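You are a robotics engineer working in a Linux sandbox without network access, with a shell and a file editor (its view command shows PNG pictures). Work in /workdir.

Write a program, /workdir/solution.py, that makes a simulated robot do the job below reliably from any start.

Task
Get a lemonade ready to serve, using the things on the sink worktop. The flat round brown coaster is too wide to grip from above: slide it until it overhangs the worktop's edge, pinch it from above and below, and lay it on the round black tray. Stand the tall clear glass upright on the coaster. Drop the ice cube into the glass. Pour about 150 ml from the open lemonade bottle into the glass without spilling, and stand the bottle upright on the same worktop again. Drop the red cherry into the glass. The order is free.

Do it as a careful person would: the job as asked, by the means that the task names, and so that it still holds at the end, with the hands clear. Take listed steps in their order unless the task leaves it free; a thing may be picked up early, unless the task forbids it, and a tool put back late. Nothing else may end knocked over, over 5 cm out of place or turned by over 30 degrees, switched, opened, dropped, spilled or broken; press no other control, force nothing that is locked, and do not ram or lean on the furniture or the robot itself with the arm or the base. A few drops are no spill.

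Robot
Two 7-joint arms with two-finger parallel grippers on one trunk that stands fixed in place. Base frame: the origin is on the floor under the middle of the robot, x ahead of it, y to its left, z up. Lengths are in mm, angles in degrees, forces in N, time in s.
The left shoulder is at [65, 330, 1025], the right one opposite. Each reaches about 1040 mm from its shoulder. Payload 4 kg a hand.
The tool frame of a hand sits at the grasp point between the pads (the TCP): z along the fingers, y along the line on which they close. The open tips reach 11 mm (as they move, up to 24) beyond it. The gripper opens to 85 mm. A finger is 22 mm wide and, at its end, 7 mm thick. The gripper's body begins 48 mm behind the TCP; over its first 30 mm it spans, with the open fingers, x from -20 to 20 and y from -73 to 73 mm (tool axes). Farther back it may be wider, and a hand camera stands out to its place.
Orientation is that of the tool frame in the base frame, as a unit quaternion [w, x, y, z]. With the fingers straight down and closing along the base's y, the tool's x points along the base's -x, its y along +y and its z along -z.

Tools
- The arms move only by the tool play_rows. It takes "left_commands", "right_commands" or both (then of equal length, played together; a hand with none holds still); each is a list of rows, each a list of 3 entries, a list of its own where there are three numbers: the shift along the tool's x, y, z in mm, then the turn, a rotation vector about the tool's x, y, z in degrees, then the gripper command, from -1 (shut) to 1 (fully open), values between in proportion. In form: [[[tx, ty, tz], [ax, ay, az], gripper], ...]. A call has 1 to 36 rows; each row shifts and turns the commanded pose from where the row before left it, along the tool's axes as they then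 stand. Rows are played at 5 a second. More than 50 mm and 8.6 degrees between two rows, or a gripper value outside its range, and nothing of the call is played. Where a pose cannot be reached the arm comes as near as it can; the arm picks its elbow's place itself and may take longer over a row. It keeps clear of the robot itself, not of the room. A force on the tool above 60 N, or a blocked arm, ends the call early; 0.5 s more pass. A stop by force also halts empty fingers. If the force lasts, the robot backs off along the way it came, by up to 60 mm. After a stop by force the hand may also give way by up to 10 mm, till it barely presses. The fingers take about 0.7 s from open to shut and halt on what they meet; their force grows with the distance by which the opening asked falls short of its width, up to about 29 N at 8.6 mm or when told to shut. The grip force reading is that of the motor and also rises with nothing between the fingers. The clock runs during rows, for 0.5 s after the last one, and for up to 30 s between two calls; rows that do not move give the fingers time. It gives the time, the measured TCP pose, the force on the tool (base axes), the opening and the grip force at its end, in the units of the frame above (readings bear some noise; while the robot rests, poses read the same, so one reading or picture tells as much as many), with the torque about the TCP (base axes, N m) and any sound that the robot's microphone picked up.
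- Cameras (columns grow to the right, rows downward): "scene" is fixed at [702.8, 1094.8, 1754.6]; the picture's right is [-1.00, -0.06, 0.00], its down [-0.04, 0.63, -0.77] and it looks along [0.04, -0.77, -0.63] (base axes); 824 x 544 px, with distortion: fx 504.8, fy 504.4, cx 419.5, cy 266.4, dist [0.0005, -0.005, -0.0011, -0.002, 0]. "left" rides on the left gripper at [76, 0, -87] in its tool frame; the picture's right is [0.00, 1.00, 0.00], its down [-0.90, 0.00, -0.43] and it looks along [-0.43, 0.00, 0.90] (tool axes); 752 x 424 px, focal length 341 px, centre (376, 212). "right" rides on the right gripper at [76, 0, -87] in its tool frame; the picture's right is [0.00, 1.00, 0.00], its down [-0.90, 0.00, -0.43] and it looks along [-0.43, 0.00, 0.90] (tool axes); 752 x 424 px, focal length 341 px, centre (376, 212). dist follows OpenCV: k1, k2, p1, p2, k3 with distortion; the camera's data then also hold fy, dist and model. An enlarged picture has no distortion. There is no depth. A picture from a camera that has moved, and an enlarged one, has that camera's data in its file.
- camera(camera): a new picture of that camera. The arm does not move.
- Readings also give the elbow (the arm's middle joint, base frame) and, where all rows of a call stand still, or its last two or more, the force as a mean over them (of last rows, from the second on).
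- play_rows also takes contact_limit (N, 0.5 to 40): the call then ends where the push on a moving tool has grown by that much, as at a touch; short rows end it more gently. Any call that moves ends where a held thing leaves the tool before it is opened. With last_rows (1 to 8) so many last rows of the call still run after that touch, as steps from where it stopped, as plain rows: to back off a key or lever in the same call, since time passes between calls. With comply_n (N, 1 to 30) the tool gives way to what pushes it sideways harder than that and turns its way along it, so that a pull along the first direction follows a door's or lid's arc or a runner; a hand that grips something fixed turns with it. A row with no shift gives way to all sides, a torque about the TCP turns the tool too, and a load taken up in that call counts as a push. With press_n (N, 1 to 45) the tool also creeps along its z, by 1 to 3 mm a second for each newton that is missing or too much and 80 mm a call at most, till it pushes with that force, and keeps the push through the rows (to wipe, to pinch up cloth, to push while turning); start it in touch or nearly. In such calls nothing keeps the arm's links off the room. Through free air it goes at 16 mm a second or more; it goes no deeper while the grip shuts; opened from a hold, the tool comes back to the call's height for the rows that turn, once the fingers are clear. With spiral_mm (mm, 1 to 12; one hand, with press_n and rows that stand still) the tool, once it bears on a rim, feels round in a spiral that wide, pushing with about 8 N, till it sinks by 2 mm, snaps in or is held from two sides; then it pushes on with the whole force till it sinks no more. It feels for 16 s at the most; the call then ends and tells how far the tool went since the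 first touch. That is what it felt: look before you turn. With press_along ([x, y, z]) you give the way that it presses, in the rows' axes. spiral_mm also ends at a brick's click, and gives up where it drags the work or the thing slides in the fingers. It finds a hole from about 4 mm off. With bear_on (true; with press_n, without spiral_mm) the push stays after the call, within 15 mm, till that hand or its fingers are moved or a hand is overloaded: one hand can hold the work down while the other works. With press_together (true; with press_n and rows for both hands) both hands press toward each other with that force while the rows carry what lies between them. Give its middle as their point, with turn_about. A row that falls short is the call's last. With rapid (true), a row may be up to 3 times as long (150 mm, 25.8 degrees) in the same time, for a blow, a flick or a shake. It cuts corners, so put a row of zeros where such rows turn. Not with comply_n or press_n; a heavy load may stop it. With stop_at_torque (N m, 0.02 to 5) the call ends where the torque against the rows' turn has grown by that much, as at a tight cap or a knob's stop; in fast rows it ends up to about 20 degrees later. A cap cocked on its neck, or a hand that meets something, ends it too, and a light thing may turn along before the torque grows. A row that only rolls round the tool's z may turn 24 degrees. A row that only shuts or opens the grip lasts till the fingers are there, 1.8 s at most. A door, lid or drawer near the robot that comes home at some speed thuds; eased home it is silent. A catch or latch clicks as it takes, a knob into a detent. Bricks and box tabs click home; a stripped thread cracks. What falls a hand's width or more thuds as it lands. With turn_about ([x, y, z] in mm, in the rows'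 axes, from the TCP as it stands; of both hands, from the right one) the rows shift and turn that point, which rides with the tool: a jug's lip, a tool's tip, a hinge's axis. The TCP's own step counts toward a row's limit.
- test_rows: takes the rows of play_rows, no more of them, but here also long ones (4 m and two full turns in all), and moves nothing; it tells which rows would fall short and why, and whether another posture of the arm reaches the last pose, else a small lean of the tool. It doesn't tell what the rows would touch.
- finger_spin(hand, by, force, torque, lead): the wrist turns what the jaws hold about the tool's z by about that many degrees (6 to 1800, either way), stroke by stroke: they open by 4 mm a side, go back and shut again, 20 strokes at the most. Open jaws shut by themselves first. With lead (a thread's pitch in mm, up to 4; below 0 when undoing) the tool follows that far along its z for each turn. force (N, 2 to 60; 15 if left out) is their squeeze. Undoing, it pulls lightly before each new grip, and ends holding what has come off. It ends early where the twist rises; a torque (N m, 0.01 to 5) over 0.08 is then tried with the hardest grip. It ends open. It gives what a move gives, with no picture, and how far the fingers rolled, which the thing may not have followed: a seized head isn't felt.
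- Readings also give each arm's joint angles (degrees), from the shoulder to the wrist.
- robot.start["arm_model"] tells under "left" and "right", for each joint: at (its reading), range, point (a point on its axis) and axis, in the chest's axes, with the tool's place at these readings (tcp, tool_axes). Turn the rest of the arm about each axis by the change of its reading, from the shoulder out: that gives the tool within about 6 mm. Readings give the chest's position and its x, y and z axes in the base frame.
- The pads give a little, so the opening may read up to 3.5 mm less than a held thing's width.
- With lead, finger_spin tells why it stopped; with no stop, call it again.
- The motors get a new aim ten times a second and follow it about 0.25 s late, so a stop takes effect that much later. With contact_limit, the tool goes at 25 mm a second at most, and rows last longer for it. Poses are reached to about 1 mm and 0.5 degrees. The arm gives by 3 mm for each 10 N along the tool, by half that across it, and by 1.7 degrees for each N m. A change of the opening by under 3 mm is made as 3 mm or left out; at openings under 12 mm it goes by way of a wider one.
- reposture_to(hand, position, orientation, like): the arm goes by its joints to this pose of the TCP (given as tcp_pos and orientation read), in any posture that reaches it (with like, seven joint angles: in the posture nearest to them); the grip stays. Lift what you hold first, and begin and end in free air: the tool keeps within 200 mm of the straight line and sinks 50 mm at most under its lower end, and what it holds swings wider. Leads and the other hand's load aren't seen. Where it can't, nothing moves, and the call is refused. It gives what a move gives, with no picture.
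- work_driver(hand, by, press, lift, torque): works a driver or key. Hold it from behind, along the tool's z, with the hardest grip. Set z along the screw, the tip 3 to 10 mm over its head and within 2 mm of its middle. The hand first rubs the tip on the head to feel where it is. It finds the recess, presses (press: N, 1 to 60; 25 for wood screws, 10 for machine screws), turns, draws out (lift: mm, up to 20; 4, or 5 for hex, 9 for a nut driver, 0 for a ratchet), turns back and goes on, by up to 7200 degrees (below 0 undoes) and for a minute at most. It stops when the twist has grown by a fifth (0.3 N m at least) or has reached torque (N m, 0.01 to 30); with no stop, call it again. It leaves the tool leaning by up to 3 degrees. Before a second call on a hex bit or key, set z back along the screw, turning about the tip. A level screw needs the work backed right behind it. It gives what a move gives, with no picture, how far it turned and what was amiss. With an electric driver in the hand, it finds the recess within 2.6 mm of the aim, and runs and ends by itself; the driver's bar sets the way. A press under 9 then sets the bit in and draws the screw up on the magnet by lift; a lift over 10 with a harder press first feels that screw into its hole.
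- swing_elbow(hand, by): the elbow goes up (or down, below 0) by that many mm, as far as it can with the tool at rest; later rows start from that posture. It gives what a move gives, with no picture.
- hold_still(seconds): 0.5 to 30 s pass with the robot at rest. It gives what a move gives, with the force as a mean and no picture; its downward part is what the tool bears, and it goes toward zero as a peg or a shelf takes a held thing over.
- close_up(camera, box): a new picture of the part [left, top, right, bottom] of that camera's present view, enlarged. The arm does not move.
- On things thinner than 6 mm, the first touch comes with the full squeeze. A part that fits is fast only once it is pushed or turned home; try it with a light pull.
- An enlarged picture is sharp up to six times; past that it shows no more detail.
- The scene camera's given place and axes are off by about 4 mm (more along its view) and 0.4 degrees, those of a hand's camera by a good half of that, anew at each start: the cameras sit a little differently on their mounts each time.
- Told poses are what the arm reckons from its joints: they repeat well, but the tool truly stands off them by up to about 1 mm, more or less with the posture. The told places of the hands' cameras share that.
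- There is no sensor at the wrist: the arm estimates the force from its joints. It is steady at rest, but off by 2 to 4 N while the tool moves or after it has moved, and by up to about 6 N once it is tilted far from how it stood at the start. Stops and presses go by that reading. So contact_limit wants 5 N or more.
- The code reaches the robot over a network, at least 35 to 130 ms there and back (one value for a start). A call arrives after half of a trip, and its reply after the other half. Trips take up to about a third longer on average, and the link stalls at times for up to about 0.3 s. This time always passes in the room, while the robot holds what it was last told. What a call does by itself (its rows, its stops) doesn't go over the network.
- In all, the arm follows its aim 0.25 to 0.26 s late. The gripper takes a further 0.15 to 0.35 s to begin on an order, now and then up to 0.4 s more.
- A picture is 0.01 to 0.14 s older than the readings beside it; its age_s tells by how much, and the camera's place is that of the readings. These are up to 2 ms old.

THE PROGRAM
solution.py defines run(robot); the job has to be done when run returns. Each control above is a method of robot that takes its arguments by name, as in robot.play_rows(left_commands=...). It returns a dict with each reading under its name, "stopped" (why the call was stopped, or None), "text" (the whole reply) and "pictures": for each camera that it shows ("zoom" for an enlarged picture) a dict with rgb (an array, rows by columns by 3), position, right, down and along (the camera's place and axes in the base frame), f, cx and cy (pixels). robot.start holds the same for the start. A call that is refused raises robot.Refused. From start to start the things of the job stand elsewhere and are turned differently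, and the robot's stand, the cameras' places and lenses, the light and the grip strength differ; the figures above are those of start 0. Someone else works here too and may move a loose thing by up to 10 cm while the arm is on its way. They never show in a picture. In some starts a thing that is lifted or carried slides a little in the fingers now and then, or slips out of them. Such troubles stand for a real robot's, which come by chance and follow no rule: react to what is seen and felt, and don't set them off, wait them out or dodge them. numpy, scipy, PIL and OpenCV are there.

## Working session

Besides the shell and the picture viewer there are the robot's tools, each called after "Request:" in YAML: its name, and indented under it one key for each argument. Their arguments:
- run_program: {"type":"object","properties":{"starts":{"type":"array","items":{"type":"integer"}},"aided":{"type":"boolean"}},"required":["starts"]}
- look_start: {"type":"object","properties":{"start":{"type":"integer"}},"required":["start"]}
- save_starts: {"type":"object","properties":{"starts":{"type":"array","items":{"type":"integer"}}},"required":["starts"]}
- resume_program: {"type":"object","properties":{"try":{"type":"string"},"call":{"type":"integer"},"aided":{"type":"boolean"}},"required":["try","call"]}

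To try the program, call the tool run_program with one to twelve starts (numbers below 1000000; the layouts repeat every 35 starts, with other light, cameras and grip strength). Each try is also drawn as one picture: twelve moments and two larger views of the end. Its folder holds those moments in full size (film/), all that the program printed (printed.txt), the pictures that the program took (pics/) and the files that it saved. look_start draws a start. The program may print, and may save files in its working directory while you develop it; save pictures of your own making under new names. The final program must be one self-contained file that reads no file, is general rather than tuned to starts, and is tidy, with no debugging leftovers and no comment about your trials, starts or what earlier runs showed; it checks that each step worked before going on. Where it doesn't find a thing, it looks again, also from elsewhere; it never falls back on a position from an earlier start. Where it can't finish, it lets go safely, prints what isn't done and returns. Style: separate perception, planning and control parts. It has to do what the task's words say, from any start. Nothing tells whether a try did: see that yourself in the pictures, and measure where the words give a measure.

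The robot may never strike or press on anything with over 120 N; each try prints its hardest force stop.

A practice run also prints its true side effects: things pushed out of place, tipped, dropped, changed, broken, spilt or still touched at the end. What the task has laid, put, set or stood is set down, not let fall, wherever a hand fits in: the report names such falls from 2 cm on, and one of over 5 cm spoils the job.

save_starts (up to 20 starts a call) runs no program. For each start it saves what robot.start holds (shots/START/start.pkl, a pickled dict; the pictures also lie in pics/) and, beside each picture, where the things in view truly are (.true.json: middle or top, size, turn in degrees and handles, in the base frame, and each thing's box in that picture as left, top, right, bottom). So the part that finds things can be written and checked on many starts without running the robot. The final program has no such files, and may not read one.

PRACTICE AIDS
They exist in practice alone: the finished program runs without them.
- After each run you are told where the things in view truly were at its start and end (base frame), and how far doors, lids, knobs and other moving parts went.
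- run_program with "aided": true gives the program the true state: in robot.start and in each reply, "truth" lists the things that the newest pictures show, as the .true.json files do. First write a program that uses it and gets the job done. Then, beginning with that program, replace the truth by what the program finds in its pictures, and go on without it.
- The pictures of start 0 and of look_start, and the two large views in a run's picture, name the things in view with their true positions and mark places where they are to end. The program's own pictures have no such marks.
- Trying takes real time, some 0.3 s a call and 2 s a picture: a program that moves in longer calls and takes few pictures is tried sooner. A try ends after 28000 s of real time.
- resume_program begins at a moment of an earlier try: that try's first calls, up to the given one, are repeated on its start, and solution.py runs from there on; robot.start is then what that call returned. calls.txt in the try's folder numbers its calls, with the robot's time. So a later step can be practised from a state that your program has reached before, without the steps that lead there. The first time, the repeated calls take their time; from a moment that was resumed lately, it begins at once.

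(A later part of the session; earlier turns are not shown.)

```bash
cd /workdir; cat src/00_head.py src/05_things.py src/10_geometry.py src/15_world.py
```

```text
"""Get a lemonade ready to serve: coaster on the tray, glass on the coaster, ice, cherry, 150 ml.

The file has four parts. Geometry and the model of the room come first. Perception finds the
things in pictures. Planning chooses a hand and its poses, and moves nothing. Control drives the
robot, and the job at the end puts the steps together and checks each of them.
"""
import copy
import itertools
import math
from dataclasses import dataclass, field, replace
from functools import cached_property, lru_cache

import cv2
import numpy as np
from scipy import ndimage
from scipy.spatial import cKDTree
from scipy.spatial.transform import Rotation

# Sizes of the things, in mm.
WORKTOP_HEIGHT, WORKTOP_DEPTH = 910.0, 610.0
TRAY_RADIUS, TRAY_RIM, TRAY_FLOOR = 175.0, 24.0, 4.0
COASTER_RADIUS, COASTER_THICKNESS = 50.0, 6.0
GLASS_RADIUS, GLASS_HEIGHT, GLASS_FLOOR = 32.0, 150.0, 14.0
GLASS_BORE = (27.5, 29.5)    # inner radius at the floor and at the rim
BOTTLE_RADIUS, BOTTLE_HEIGHT, MOUTH_RADIUS = 33.0, 232.0, 12.5
ICE_SIDE, ICE_HEIGHT = 26.0, 24.0
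CHERRY_RADIUS = 10.0


# ======================================================================
# Geometry
# ======================================================================

UP = np.array([0.0, 0.0, 1.0])


def vec(xy, z):
    return np.array([xy[0], xy[1], z], float)


def unit(v):
    return v / np.linalg.norm(v, axis=-1, keepdims=True)


def heading(degrees):
    """The level unit vector with this azimuth."""
    a = np.radians(degrees)
    return np.array([np.cos(a), np.sin(a), 0.0])


def azimuth_of(v):
    return float(np.degrees(np.arctan2(v[1], v[0])))


def wrap(degrees, period=360.0):
    return (degrees + period / 2) % period - period / 2


def apart(a, b):
    """Level distance between two points."""
    return math.hypot(a[0] - b[0], a[1] - b[1])


def turn(axis, degrees):
    return cv2.Rodrigues(np.asarray(axis, float) * np.radians(degrees))[0]


def rotation_vector(R):
    """The axis of a rotation, as long as its angle in degrees."""
    return np.degrees(cv2.Rodrigues(R)[0][:, 0])


def aim(azimuth, pitch, roll=0.0):
    """Tool axes: fingers toward the azimuth, pitched down; camera on top at roll 0."""
    level, p = heading(azimuth), np.radians(pitch)
    z = level * np.cos(p) - UP * np.sin(p)
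    x = level * np.sin(p) + UP * np.cos(p)
    return np.array([x, heading(azimuth - 90), z]).T @ turn(UP, roll)


def circle(radius, count):
    a = np.arange(count) * 2 * np.pi / count
    return radius * np.column_stack([np.cos(a), np.sin(a), np.zeros(count)])


def gap_to_cylinder(points, place, radius, height):
    """Distance of points from an upright cylinder; below zero inside it."""
    beside = np.sqrt((points[..., 0] - place[0]) ** 2 + (points[..., 1] - place[1]) ** 2) - radius
    return np.maximum(beside, points[..., 2] - place[2] - height)


@dataclass
class Pose:
    p: np.ndarray
    R: np.ndarray

    def moved(self, shift):
        return Pose(self.p + shift, self.R)

    def backed(self, distance):
        return self.moved(-distance * self.R[:, 2])

    def at_height(self, z):
        return Pose(vec(self.p, z), self.R)

    def place(self, points):
        """Points in the tool frame, given in the base frame."""
        return self.p + np.asarray(points, float) @ self.R.T

    def local(self, points):
        return (np.asarray(points, float) - self.p) @ self.R

    def gap(self, other):
        """Distance in mm and angle in degrees to another pose."""
        return math.hypot(*(other.p - self.p)), math.hypot(*rotation_vector(self.R.T @ other.R))

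    def toward(self, other, shares):
        """Poses at these shares of the straight way to another pose."""
        spin = rotation_vector(self.R.T @ other.R)
        return [Pose(self.p + s * (other.p - self.p), self.R @ turn(spin, s)) for s in shares]


def holding(point, at, R):
    """The pose with axes R that puts a point of the tool frame at a place."""
    return Pose(at - R @ point, R)


def sweep(poses, step, angle):
    """The straight ways between the poses, cut into steps no longer and no wider than these."""
    passed = poses[:1]
    for a, b in zip(poses, poses[1:]):
        distance, degrees = a.gap(b)
        count = 1 + int(max(distance / step, degrees / angle))
        passed += a.toward(b, np.arange(1, count + 1) / count)
    return passed


# ======================================================================
# The room and the hand
# ======================================================================

SHAPES = {  # upright cylinders that enclose a thing: radius, height
    "tray": [(TRAY_RADIUS, TRAY_FLOOR)],
    "coaster": [(COASTER_RADIUS, COASTER_THICKNESS)],
    "glass": [(GLASS_RADIUS, GLASS_HEIGHT)],
    "bottle": [(BOTTLE_RADIUS, 165.0), (24.0, 195.0), (17.0, BOTTLE_HEIGHT)],
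    "ice": [(17.0, ICE_HEIGHT)],
    "cherry": [(CHERRY_RADIUS + 1, 2 * CHERRY_RADIUS)],
    "cap": [(16.0, 16.0)],
}
BOTTLE_PROFILE = [(30, 0), (32, 10), (32, 45), (32, 80), (32, 120), (31, 145), (27, 165), (21, 185),
                  (16, 205), (16, 214), (MOUTH_RADIUS, BOTTLE_HEIGHT)]


@lru_cache
def body_points(name):
    """Points on the surface of an upright thing, from the middle of its foot."""
    radius, height = SHAPES[name][0]
    profile = [(radius, z) for z in np.linspace(0, height, 2 + int(height // 50))]
    return np.vstack([circle(r, 16) + UP * z for r, z in (BOTTLE_PROFILE if name == "bottle" else profile)])


@dataclass
class Worktop:
    """The worktop: a point on its front edge, the azimuth into it, and its free ends along the edge."""
    origin: np.ndarray
    azimuth: float
    right_end: float = -620.0
    left_end: float = 620.0

    @property
    def height(self):
        return self.origin[2]

    def at(self, inward, leftward, above=0.0):
        return self.origin + inward * heading(self.azimuth) + leftward * heading(self.azimuth + 90) + above * UP

    def coordinates(self, points):
        offset = points - self.origin
        return offset @ heading(self.azimuth), offset @ heading(self.azimuth + 90)

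    def surface(self, border):
        """Points all over the worktop, but for a border."""
        return np.array([self.at(inward, leftward) for inward in np.linspace(border, WORKTOP_DEPTH - border, 15)
                         for leftward in np.linspace(self.right_end + border, self.left_end - border, 30)])

    def margin(self, points):
        """How far points lie inside the worktop's outline."""
        inward, leftward = self.coordinates(points)
        return np.minimum(np.minimum(inward, WORKTOP_DEPTH - inward),
                          np.minimum(leftward - self.right_end, self.left_end - leftward))


@dataclass
class World:
    """What is known of the room."""
    worktop: Worktop
    places: dict                                   # name -> middle of the thing's foot
    clutter: list = field(default_factory=list)    # (place, radius, height) of what else stands there
    ice_yaw: float = 0.0

    def with_place(self, name, place):
        """The same room with one thing elsewhere, or without it."""
        places = {**self.places, name: place}
        return replace(self, places={key: value for key, value in places.items() if value is not None})

    def rests_on(self, name, base, within):
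        return name in self.places and base in self.places and apart(self.places[name], self.places[base]) < within

    def set_down(self, name, points):
        """The points at the height at which this thing would stand there."""
        points = np.array(points, float)
        points[..., 2] = self.worktop.height
        for base, reach, rise in (("tray", TRAY_RADIUS - 10, TRAY_FLOOR),
                                  ("coaster", COASTER_RADIUS - 5, COASTER_THICKNESS),
                                  ("glass", GLASS_RADIUS - 5, GLASS_FLOOR)):
            if base == name:
                break
            if base in self.places:
                over = np.linalg.norm((points - self.places[base])[..., :2], axis=-1) < reach
                points[..., 2] = np.where(over, self.places[base][2] + rise, points[..., 2])
        return points

    def cylinders(self, but=()):
        """Place, radius and height of the cylinders that enclose the things."""
        return self.clutter + [(place, *shape) for name, place in self.places.items() if name not in but
                               for shape in SHAPES[name]]

    def bodies(self, but=()):
        """For each of those cylinders: points that enclose it with some room to spare."""
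        return [place + np.vstack([circle(radius + 7, 12) + UP * z for z in (0, height + 4)])
                for place, radius, height in self.cylinders(but)]

    def gap_to_room(self, points):
        """Distance of points from the worktop, the wall behind it and the tray's floor."""
        inward, _ = self.worktop.coordinates(points)
        gap = np.minimum(np.maximum(-inward, points[..., 2] - self.worktop.height), WORKTOP_DEPTH - 20 - inward)
        return np.minimum(gap, gap_to_cylinder(points, self.places["tray"], *SHAPES["tray"][0]))

    def gap_to_things(self, points, ignore=()):
        """Distance of points from the tray's rim and from the things that are not ignored."""
        tray = self.places["tray"]
        across = np.abs(gap_to_cylinder(points, tray, TRAY_RADIUS - 7, np.inf)) - 7
        gap = np.maximum(across, points[..., 2] - tray[2] - TRAY_RIM)
        for cylinder in self.cylinders(but=("tray", *ignore)):
            gap = np.minimum(gap, gap_to_cylinder(points, *cylinder))
        return gap


# The hand, in its tool frame.
OPEN, WRIST_LENGTH = 85.0, 310.0
EYE = np.array([76.0, 0.0, -87.0])
PAD_POINTS = 16


def fingertip(opening):
    """How far the fingers reach beyond the TCP: they swing forward as they shut."""
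    return float(np.sqrt(57.5 ** 2 - (opening / 2 - 5.7) ** 2) - 33.0)


def corners(xs, ys, zs):
    return np.array(list(itertools.product(xs, ys, zs)), float)


def finger_parts(opening, side):
    """Corners of a finger's pad, of its back and of its linkage."""
    half, tip = opening / 2, fingertip(opening)
    parts = (corners((-11, 11), (half, half + 7), (tip, tip - 20)),
             corners((-14, 14), (half + 14,), (tip - 22,)),
             corners((-14, 14), (half + 31,), (tip - 45,)),
             corners((-18, 18), (62 + 0.2 * half,), (-64 - 0.55 * half,)))
    return [part * [1, side, 1] for part in parts]


@lru_cache
def hand_points(opening):
    """Points on the surface of hand and wrist; the pads come first."""
    left, right = finger_parts(opening, 1), finger_parts(opening, -1)
    rings = [circle(radius, 12) + UP * z for radius, z in
             ((39, -85), (39, -120), (43, -155), (43, -190), (43, -225), (47, -260), (58, -WRIST_LENGTH))]
    fittings = [corners((-20, 0, 20), (-20, 0, 20), (-58,)), corners((64, 94), (-15, 15), (-76, -108)),
                corners((-62,), (-16, 16), (-72, -110)), corners((60, 85), (-45, 0, 45), (-140, -165))]
    return np.vstack([left[0], right[0], *left[1:], *right[1:], *rings, *fittings])


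@dataclass
class Hold:
    """A thing in the fingers."""
    name: str
    foot: np.ndarray      # middle of its foot, in the tool frame
    upright: np.ndarray   # the tool's axes when it was taken

    @classmethod
    def of(cls, name, place, pose):
        return cls(name, pose.local(place), pose.R)

    def point(self, offset):
        """In the tool frame: the point of the thing that lay at this offset from its foot."""
        return self.foot + offset @ self.upright

    @cached_property
    def points(self):
        return self.point(body_points(self.name))

    @property
    def azimuth(self):
        """Where the hand pointed when it took the thing."""
        return azimuth_of(self.upright[:, 2])

    def level(self, azimuth):
        """Tool axes that keep the thing upright while the hand points toward this azimuth."""
        return turn(UP, azimuth - self.azimuth) @ self.upright
```

```bash
cd /workdir; cat src/20_picture.py src/22_patterns.py
```

```text
# ======================================================================
# Perception
# ======================================================================

class Camera:
    """Where a camera stands and how it maps the room."""

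    def __init__(self, data):
        self.position = np.array(data["position"], float)
        self.axes = np.array([data["right"], data["down"], data["along"]], float)
        self.focal = np.float32([data["f"], data.get("fy", data["f"])])
        self.centre = np.float32([data["cx"], data["cy"]])
        self.dist = np.float32(data.get("dist", np.zeros(5)))
        self.size = np.array(data["rgb"].shape[1::-1])

    def project(self, points):
        offsets = (np.asarray(points) - self.position).astype(np.float32)
        seen = (offsets.reshape(-1, 3) @ self.axes.T.astype(np.float32)).reshape(offsets.shape)
        depth = np.maximum(seen[..., 2], 1.0)
        x, y = seen[..., 0] / depth, seen[..., 1] / depth
        if self.dist.any():
            k1, k2, p1, p2, k3 = self.dist
            r = np.minimum(x * x + y * y, 2.0)
            bulge = 1 + r * (k1 + r * (k2 + r * k3))
            x, y = (x * bulge + 2 * p1 * x * y + p2 * (r + 2 * x * x),
                    y * bulge + 2 * p2 * x * y + p1 * (r + 2 * y * y))
        (fx, fy), (cx, cy) = self.focal, self.centre
        return np.stack([x * fx + cx, y * fy + cy], -1)

    def pixel_size(self, points):
        """Millimetres per pixel at points."""
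        return np.maximum((points - self.position) @ self.axes[2], 1.0) / self.focal[0]

    def in_frame(self, pose):
        """The same view, with the camera's place given in another frame."""
        other = copy.copy(self)
        other.position, other.axes = pose.local(self.position), self.axes @ pose.R
        return other

    def box_around(self, points):
        """The part of the picture, in its own proportions, that holds these points."""
        pixels = np.clip(self.project(points), 0, self.size)
        share = np.clip((np.ptp(pixels, axis=0) / self.size).max(), 1 / 6, 1.0)
        corner = np.clip((pixels.min(0) + pixels.max(0) - share * self.size) / 2, 0, (1 - share) * self.size)
        return [int(value) for value in (*corner, *(corner + share * self.size))]


class Picture(Camera):
    """A picture and the maps that are derived from it."""

    def __init__(self, data, hidden=()):
        """hidden: the corners of bodies that are known to block the view."""
        super().__init__(data)
        self.logs = np.log(cv2.GaussianBlur(data["rgb"].astype(np.float32), (0, 0), 0.7) + 25.0)
        self.free = self.masked(np.ones(self.logs.shape[:2], np.float32), hidden)
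        gx, gy = (cv2.Scharr(self.logs, cv2.CV_32F, *order) / 32 for order in ((1, 0), (0, 1)))
        squares = np.dstack([(gx * gx - gy * gy).mean(2), (2 * gx * gy).mean(2), (gx * gx + gy * gy).mean(2)])
        self.gradients = squares * cv2.erode(self.free, np.ones((5, 5)))[..., None]
        energy = cv2.GaussianBlur(self.gradients[..., 2], (0, 0), min(self.focal[0] / 200, 8.0))
        self.grain = max(4 * float(np.median(energy[self.free > 0])), 2e-5)
        hues = self.logs[..., :2] - self.logs[..., 1:]
        hues -= np.median(hues[self.free > 0], 0)
        self.tints = np.dstack([hues, np.abs(hues).sum(2), np.log1p(energy / self.grain)])
        self.edge_maps = {}

    def masked(self, mask, bodies):
        for body in bodies:
            ahead = body[(body - self.position) @ self.axes[2] > 10]
            if len(ahead) > 2:
                outline = cv2.convexHull(np.clip(self.project(ahead), -30000, 30000).astype(np.int32))
                cv2.fillConvexPoly(mask, outline, 0.0)
        return mask

    def without(self, bodies, beyond=None):
        """The same picture without the parts that show these bodies, or that lie beyond an area."""
        other = copy.copy(self)
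        other.free = self.masked(self.free.copy(), bodies)
        if beyond is not None:
            other.free *= 1 - self.masked(np.ones_like(self.free), [beyond])
        return other

    @staticmethod
    def sample(image, pixels):
        """The values of a map at these pixels; zero outside of it."""
        flat = pixels.reshape(-1, 2)
        padded = np.zeros((-(-len(flat) // 1024) * 1024, 2), np.float32)
        padded[:len(flat)] = flat
        values = cv2.remap(image, padded.reshape(-1, 1024, 2), None, cv2.INTER_LINEAR)
        return values.reshape(len(padded), -1)[:len(flat)].reshape(pixels.shape[:-1] + image.shape[2:])

    def shows(self, points):
        return self.sample(self.free, self.project(points))

    def tint(self, points, weights):
        """A weighted sum of redness, yellowness, saturation and texture at the points, and whether they are in view."""
        pixels = self.project(points)
        return self.sample(self.tints, pixels) @ np.float32(weights), self.sample(self.free, pixels)

    def edges(self, width):
        """Per pixel: the doubled direction of a line within this many pixels, as long as it stands out (0 to 1)."""
        width = 2 ** int(np.clip(round(math.log2(width)), 0, 3))
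        if width not in self.edge_maps:
            near = cv2.GaussianBlur(self.gradients, (0, 0), 0.9 * width)
            around = cv2.GaussianBlur(near[..., 2], (0, 0), 3.0 * width)
            usual = 0.7 * near[..., 2] + 0.6 * around + self.grain / math.sqrt(width)
            self.edge_maps[width] = near[..., :2] / usual[..., None]
        return self.edge_maps[width]

    def support(self, points, tangents, tolerance):
        """How well a line in the picture runs along each tangent, within so many mm of its point."""
        pixels = self.project(points)
        along = self.project(points + tangents) - pixels
        a, b = along[..., 0], along[..., 1]
        found = self.sample(self.edges(tolerance / np.median(self.pixel_size(points.reshape(-1, 3)[::7]))), pixels)
        return (found[..., 0] * (b * b - a * a) - found[..., 1] * 2 * a * b) / (a * a + b * b + 1e-12)


def arc(radius, height, count, spread=180.0):
    """Points and tangents of a level circle, so many degrees to either side of the x axis."""
    outward = np.array([heading(spread * ((2 * k + 1) / count - 1)) for k in range(count)])
    return np.stack([outward * radius + UP * height, np.cross(UP, outward)], 1)


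def flanks(profile, count):
    """Points and tangents of both sides of a round body with this profile of radii and heights."""
    lines = []
    for (r0, z0), (r1, z1) in zip(profile, profile[1:]):
        for side, share in itertools.product((1, -1), (np.arange(count) + 0.5) / count):
            step = np.array([0.0, side * (r1 - r0), z1 - z0])
            lines.append([np.array([0.0, side * r0, z0]) + share * step, unit(step)])
    return np.array(lines)


def rings(count, *sizes, spread=180.0):
    return np.vstack([arc(radius, height, count, spread)[:, 0] for radius, height in sizes])


def weighted_mean(values, weights):
    return (values * weights).sum(-1) / (weights.sum(-1) + 1e-3)


@dataclass
class Pattern:
    """How a thing looks. Points are given from the middle of its foot, with x toward the camera."""
    lines: np.ndarray             # points and tangents of its edges
    tint: tuple = None            # weights of the tints by which it stands out, scaled to give about 1
    inside: np.ndarray = None     # points that have this colour
    outside: np.ndarray = None    # points beside it, which have not
    faces: np.ndarray = None      # for a thing that is not round: the normal of the face that shows each edge

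    def match(self, picture, places, tolerance):
        """Per place: how well the picture agrees with the pattern (up to 1), and how much of it is in view."""
        toward = unit((picture.position - places) * [1, 1, 0] + 1e-6)
        axes = np.stack([toward, np.cross(UP, toward), np.broadcast_to(UP, toward.shape)], 1)
        if self.faces is not None:
            axes = np.eye(3)
        points = places[:, None] + self.lines[:, 0] @ axes
        facing = 1.0 if self.faces is None else (picture.position - places) @ self.faces.T > 0
        seen = picture.shows(points) * facing
        score = weighted_mean(picture.support(points, self.lines[:, 1] @ axes, tolerance), seen)
        if self.tint:
            within = weighted_mean(*picture.tint(places[:, None] + self.inside @ axes, self.tint))
            beside, shown = picture.tint(places[:, None] + self.outside @ axes, self.tint)
            usual = weighted_mean(beside, shown)
            contrast = within - usual - weighted_mean(np.abs(beside - usual[:, None]), shown)
            score = np.sqrt(np.maximum(score, 0) * np.maximum(np.tanh(contrast), 0)) * (shown.mean(1) > 0.3)
        return score, seen.sum(1) / (seen * 0 + facing).sum(1)

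    def score(self, pictures, places, tolerance):
        """The agreement of all pictures that show each place."""
        total, weight = np.zeros((2, len(places)))
        probes = self.lines[::len(self.lines) // 4, 0]
        for picture in pictures:
            in_view = np.flatnonzero(picture.shows(places[:, None] + probes).any(1))
            for part in np.split(in_view, range(2000, len(in_view), 2000)) if len(in_view) else ():
                score, seen = self.match(picture, places[part], tolerance)
                total[part] += score * seen ** 2
                weight[part] += seen ** 2
        return total / (weight + 0.2)


def cube_pattern(yaw):
    """The outline of the ice cube, and the lines that its refraction shows at half its height."""
    half, lines, faces = ICE_SIDE / 2 - 0.3, [], []
    for quarter in range(0, 360, 90):
        out, along = heading(yaw + quarter), heading(yaw + quarter + 90)
        for height, count, face in ((ICE_HEIGHT - 1, 2, UP), (ICE_HEIGHT / 2 + 0.5, 5, UP), (1.0, 3, out)):
            lines += [[half * out + (16 * (k + 0.5) / count - 8) * along + UP * height, along] for k in range(count)]
            faces += [face] * count
    return Pattern(np.array(lines), (0, 0, 0, 1.2), rings(8, (7, 12), (14, 12)), rings(16, (36, 12)), np.array(faces))


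ICE_YAWS = np.arange(0.0, 90.0, 7.5)
PATTERNS = {  # for each thing, one pattern for each way in which it may be turned
    "tray": [Pattern(np.vstack([arc(172, 20.5, 44), arc(158.5, 6, 20)]))],
    "coaster": [Pattern(arc(COASTER_RADIUS, 5, 32), (2.5, 2.5, 0, 0), rings(8, (20, 6), (43, 6)), rings(16, (62, 0)))],
    "glass": [Pattern(np.vstack([arc(31, 149.3, 40), arc(30, 3, 4, 60), flanks([(29.5, 15), (30.5, 140)], 7)]))],
    "bottle": [Pattern(np.vstack([arc(32, 60.5, 12, 75), arc(33, 123, 12, 75), arc(15.5, 217, 12, 100),
                                  flanks([(32, 62), (30, 95), (33, 123), (31, 150), (12, 208)], 3)]), (0, 2.5, 0, 0),
                       rings(8, (32, 63), (33, 120), (15.5, 217), spread=70),
                       np.vstack([rings(6, (32, 50), (15, 205), spread=60), flanks([(42, 70), (42, 125)], 4)[:, 0]]))],
    "ice": [cube_pattern(yaw) for yaw in ICE_YAWS],
    "cherry": [Pattern(arc(CHERRY_RADIUS, CHERRY_RADIUS, 12), (2.5, 0, 0, 0), rings(6, (3, 10), (7, 10)),
                       rings(12, (18, 10)))],
    "cap": [Pattern(np.vstack([arc(16, 16, 12), flanks([(16, 2), (16, 14)], 2)]), (0, 2, 0, 0),
                    rings(6, (6, 16), (13, 14)), rings(12, (32, 8)))],
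}


@dataclass
class Sighting:
    score: float
    place: np.ndarray
    variant: int = 0


def grid(centre, reach, step):
    """Points of a level square around a centre, in rows and columns."""
    offsets = np.arange(-round(reach / step), round(reach / step) + 1) * step
    x, y = np.meshgrid(offsets, offsets, indexing="ij")
    return centre + np.stack([x, y, np.zeros_like(x)], -1)


def best_of(patterns, pictures, places, tolerance):
    scores = np.array([pattern.score(pictures, places, tolerance) for pattern in patterns])
    variant, index = np.unravel_index(scores.argmax(), scores.shape)
    return Sighting(float(scores.max()), places[index], int(variant))


def sharpen(patterns, pictures, place, reach, tolerance):
    """The best fit near a place, to a fraction of a millimetre."""
    rough = best_of(patterns, pictures, grid(place, reach, reach / 3).reshape(-1, 3), max(tolerance, reach / 3))
    if reach > 2.5:
        return sharpen(patterns, pictures, rough.place, reach / 3, tolerance)
    return rough


def candidates(patterns, pictures, places, step, allowed=True, count=5):
    """The likeliest places in a grid."""
    flat, allowed = places.reshape(-1, 3), np.broadcast_to(allowed, places.shape[:2])
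    scores = np.full(allowed.shape, -1.0)
    scores[allowed] = np.max([p.score(pictures, flat[allowed.ravel()], 0.7 * step) for p in patterns[::4]], 0)
    peaks = np.flatnonzero((scores == ndimage.maximum_filter(scores, 5)) & allowed)
    return flat[peaks[np.argsort(-scores.ravel()[peaks])[:count]]]
```

```bash
cd /workdir; cat src/24_find.py src/26_pour_sight.py src/30_arm.py
```

```text
SEEN = {"tray": 0.3, "coaster": 0.4, "glass": 0.4, "bottle": 0.35, "ice": 0.33, "cherry": 0.45, "cap": 0.45}
MOVED_BY = 130.0    # how far from its last place a thing is looked for at first


def search(world, name, pictures, centre, reach):
    """The best sighting of a thing on the worktop, within reach of a centre."""
    if name == "ice":
        pictures = [picture.without(world.bodies(but=("tray", "ice")), world.worktop.surface(8)) for picture in pictures]
    places = world.set_down(name, grid(centre, reach, 6.0))
    rough = candidates(PATTERNS[name], pictures, places, 6.0, world.worktop.margin(places) > -10)
    return max((sharpen(PATTERNS[name], pictures, place, 6.0, 1.5) for place in rough), key=lambda s: s.score)


def line_scores(pictures, origin, normals, offsets, span, tolerance):
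    """Support for level lines, one for each normal and each offset from the origin."""
    scores = []
    for normal in normals:
        along = np.cross(UP, normal)
        points = origin + offsets[:, None, None] * normal + span[:, None] * along
        seen = np.array([picture.shows(points) for picture in pictures])
        found = np.array([picture.support(points, along, tolerance) for picture in pictures])
        scores.append((found * seen).sum((0, 2)) / (seen.sum((0, 2)) + len(span) / 4))
    return np.array(scores)


def nearest_line(scores, offsets):
    """The offset of the first clear line, going outward."""
    peaks = (scores == ndimage.maximum_filter1d(scores, 7)) & (scores >= 0.6 * scores.max())
    return float(offsets[peaks.argmax()])


def find_worktop(pictures, tray):
    """The edges of the worktop on which the tray lies."""
    along, offsets = np.linspace(-450, 450, 60), np.arange(TRAY_RADIUS + 10, 450, 3.0)
    azimuths = azimuth_of(tray) + np.arange(-70, 70, 1.0)
    front, back = (line_scores(pictures, tray, [sign * heading(a) for a in azimuths], offsets, along, 4.0)
                   for sign in (-1, 1))
    azimuths = azimuths[(front.max(1) + back.max(1) / 2).argmax()] + np.arange(-2, 2, 0.2)
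    offsets = np.arange(TRAY_RADIUS + 10, 450, 1.0)
    front = line_scores(pictures, tray, [-heading(a) for a in azimuths], offsets, along, 1.0)
    azimuth = azimuths[front.max(1).argmax()]
    origin = tray - heading(azimuth) * nearest_line(front[front.max(1).argmax()], offsets)
    offsets = np.arange(TRAY_RADIUS + 60, 800, 2.0)
    ends = line_scores(pictures, origin + heading(azimuth) * 280, [heading(azimuth - 90), heading(azimuth + 90)],
                       offsets, np.linspace(-240, 240, 40), 2.0)
    right, left = (nearest_line(scores, offsets) if scores.max() > 0.25 else offsets[-1] for scores in ends)
    return Worktop(origin, azimuth, -right, left)


def find_tray(pictures, centre, reach, step):
    rough = candidates(PATTERNS["tray"], pictures, grid(centre, reach, step), step, count=3)
    return max((sharpen(PATTERNS["tray"], pictures, place, step, 1.5) for place in rough), key=lambda s: s.score)


def first_sight(pictures):
    """A rough idea of the room: the tray, the worktop, and anything up to a bottle's height on it."""
    tray = find_tray(pictures, np.array([600.0, 0.0, WORKTOP_HEIGHT]), 800.0, 10.0).place
    worktop = find_worktop(pictures, tray)
    return World(worktop, {"tray": tray}, [(worktop.at(320, left), 340, 240) for left in range(-600, 601, 200)])


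def find_clutter(world, pictures):
    """Tall things that are no part of the job: columns that are coloured from every side."""
    places = grid(world.worktop.at(300, 0), 700, 10.0)
    columns = places[..., None, :] + UP * np.arange(15, 200, 15.0)[:, None]
    pictures = [picture.without(world.bodies(but=("tray", "glass", "ice"))) for picture in pictures]
    saturation, seen = np.array([picture.tint(columns, (0, 0, 1, 0)) for picture in pictures]).swapaxes(0, 1)
    coloured = ((saturation > 0.4) * seen).sum(0) > 0.7 * seen.sum(0) + 0.5
    solid = (coloured.sum(-1) >= 3) & (world.worktop.margin(places) > 0)
    labels, count = ndimage.label(solid, np.ones((3, 3)))
    return [(places[labels == k].mean(0), 60.0, 280.0) for k in range(1, count + 1) if (labels == k).sum() >= 4]


# Pictures of the pour are given in a frame that has the middle of the glass's foot as its origin.

def inner_radius(height):
    return np.interp(height, (GLASS_FLOOR, GLASS_HEIGHT), GLASS_BORE)


def volume_up_to(height):
    """What the glass holds up to this height over its foot, in ml."""
    low, high = GLASS_BORE[0], inner_radius(height)
    return math.pi * (height - GLASS_FLOOR) * (low * low + low * high + high * high) / 3000


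def level_scores(empty, now, heights):
    """For each height: how much like a surface that was not there before it looks, by its ring and its foam."""
    facing = turn(UP, azimuth_of(now.position)).T

    def around(lines, share):
        return (share * inner_radius(heights))[:, None, None] * (lines @ facing) + heights[:, None, None] * UP

    def gain(points):
        return (now.sample(now.logs[..., 2], now.project(points))
                - empty.sample(empty.logs[..., 2], empty.project(points))).mean(1)

    near = arc(1.0, 0.0, 14, 55)
    lines = np.vstack([near, -near])
    ring, tangents = around(lines[:, 0], 0.98), lines[:, 1] @ facing
    new = now.support(ring, tangents, 1.0) - np.maximum(0.0, empty.support(ring, tangents, 1.0))
    foam = (gain(around(lines[:, 0], 0.75)) + gain(around(lines[:, 0], 0.35))) / 2 - gain(around(lines[:, 0], 1.25))
    return new.mean(1), np.tanh(2 * foam)


# ======================================================================
# Planning
# ======================================================================

SIDES = ("right", "left")
OTHER = {"left": "right", "right": "left"}


class Arm:
    """Kinematics of one arm, for many postures at once (angles in degrees)."""

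    def __init__(self, model, chest, chest_axes):
        axes = np.array(chest_axes, float)
        self.rest = np.array(model["at"])
        self.low, self.high = np.array(model["range"]).T
        self.points = np.array(chest) + np.array(model["point"]) @ axes
        self.axes = unit(np.array(model["axis"]) @ axes)
        self.tcp = np.array(chest) + np.array(model["tcp"]) @ axes
        self.tool = (np.array(model["tool_axes"]) @ axes).T
        self.skews = np.array([np.cross(np.eye(3), a) for a in self.axes])
        self.shoulder = vec(self.points[0], self.points[1][2])

    def forward(self, q):
        """TCP, tool axes, and a point on and the direction of each joint's axis."""
        angles = np.radians(q - self.rest)[..., None, None]
        R = np.eye(3) + np.sin(angles) * self.skews + (1 - np.cos(angles)) * (self.skews @ self.skews)
        for k in range(1, 7):
            R[:, k] = R[:, k - 1] @ R[:, k]
        spans = np.diff(np.vstack([self.points, self.tcp]), axis=0)
        ends = self.points[0] + np.cumsum((R @ spans[..., None])[..., 0], 1)
        points = np.concatenate([np.tile(self.points[0], (len(q), 1, 1)), ends[:, :-1]], 1)
        return ends[:, -1], R[:, -1] @ self.tool, points, (R @ self.axes[..., None])[..., 0]

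    def links(self, q):
        """Points along the arm, from its base to the TCP."""
        tcp, _, joints, _ = self.forward(q)
        knots = [joints[:, 0] - UP * 150, joints[:, 1], joints[:, 3], joints[:, 5], tcp]
        shares = np.linspace(0, 1, 7)[:, None, None]
        return np.concatenate([a + shares * (b - a) for a, b in zip(knots, knots[1:])]).transpose(1, 0, 2)

    def solve(self, q, poses, rounds):
        """Postures near q that reach the poses with a high elbow, and what they miss in mm."""
        p, R, lever = np.array([pose.p for pose in poses]), np.array([pose.R for pose in poses]), 250.0
        for step in range(rounds + 1):
            at, axes_now, points, axes = self.forward(q)
            rest = R @ axes_now.transpose(0, 2, 1)
            sine = (rest - rest.transpose(0, 2, 1))[:, [2, 0, 1], [1, 2, 0]] / 2 + 1e-9
            angle = np.arctan2(np.linalg.norm(sine, axis=1), (np.trace(rest, axis1=1, axis2=2) - 1) / 2)
            error = np.hstack([p - at, lever * angle[:, None] * unit(sine)])
            miss = np.linalg.norm(error, axis=1)
            if step == rounds:
                return q, miss
            J = np.concatenate([np.cross(axes, at[:, None] - points), lever * axes], 2)
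            inverse = J @ np.linalg.inv(J.transpose(0, 2, 1) @ J + 100.0 * np.eye(6))
            wish = np.zeros_like(q)
            if step < rounds - 2:
                wish[:, :3] = np.cross(axes[:, :3], points[:, 3:4] - points[:, :3])[..., 2] / 1500
                wish[:, 2] -= 0.05 * np.radians(q[:, 2])
                wish += 0.01 * (np.maximum(self.low + 25 - q, 0) - np.maximum(q - self.high + 25, 0))
            error -= np.einsum("njk,nj->nk", J, wish)
            change = np.degrees(wish + np.einsum("njk,nk->nj", inverse, error))
            change /= np.maximum(1.0, np.abs(change).max(1, keepdims=True) / 25.0)
            q = np.clip(q + change, self.low, self.high)

    def postures_for(self, poses):
        """Elbow-up postures for the poses: all with the wrist bent down, then all with it bent up."""
        poses = poses * 2
        R = np.array([pose.R for pose in poses])
        wrist = np.array([pose.backed(WRIST_LENGTH).p for pose in poses]) - self.shoulder
        q = np.tile([0.0, 25.0, 0.0, 95.0, 0.0, 50.0, 0.0], (len(poses), 1))
        q[:, 0] = np.degrees(np.arctan2(wrist[:, 1], wrist[:, 0])) * np.sign(self.axes[0][2])
        q[len(poses) // 2:, 5] *= -1
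        _, axes_now, _, axes = self.forward(q)
        rest = axes_now.transpose(0, 2, 1) @ R
        roll = np.arctan2(rest[:, 1, 0] - rest[:, 0, 1], rest[:, 0, 0] + rest[:, 1, 1])
        q[:, 6] = np.degrees(roll) * np.sign(np.einsum("nk,nk->n", axes[:, 6], axes_now[:, :, 2]))
        return self.solve(np.clip(q, self.low, self.high), poses, 25)[0]

    def slack(self, q):
        """Degrees left to the nearest joint limit."""
        return np.minimum(q - self.low, self.high - q).min(-1)
```

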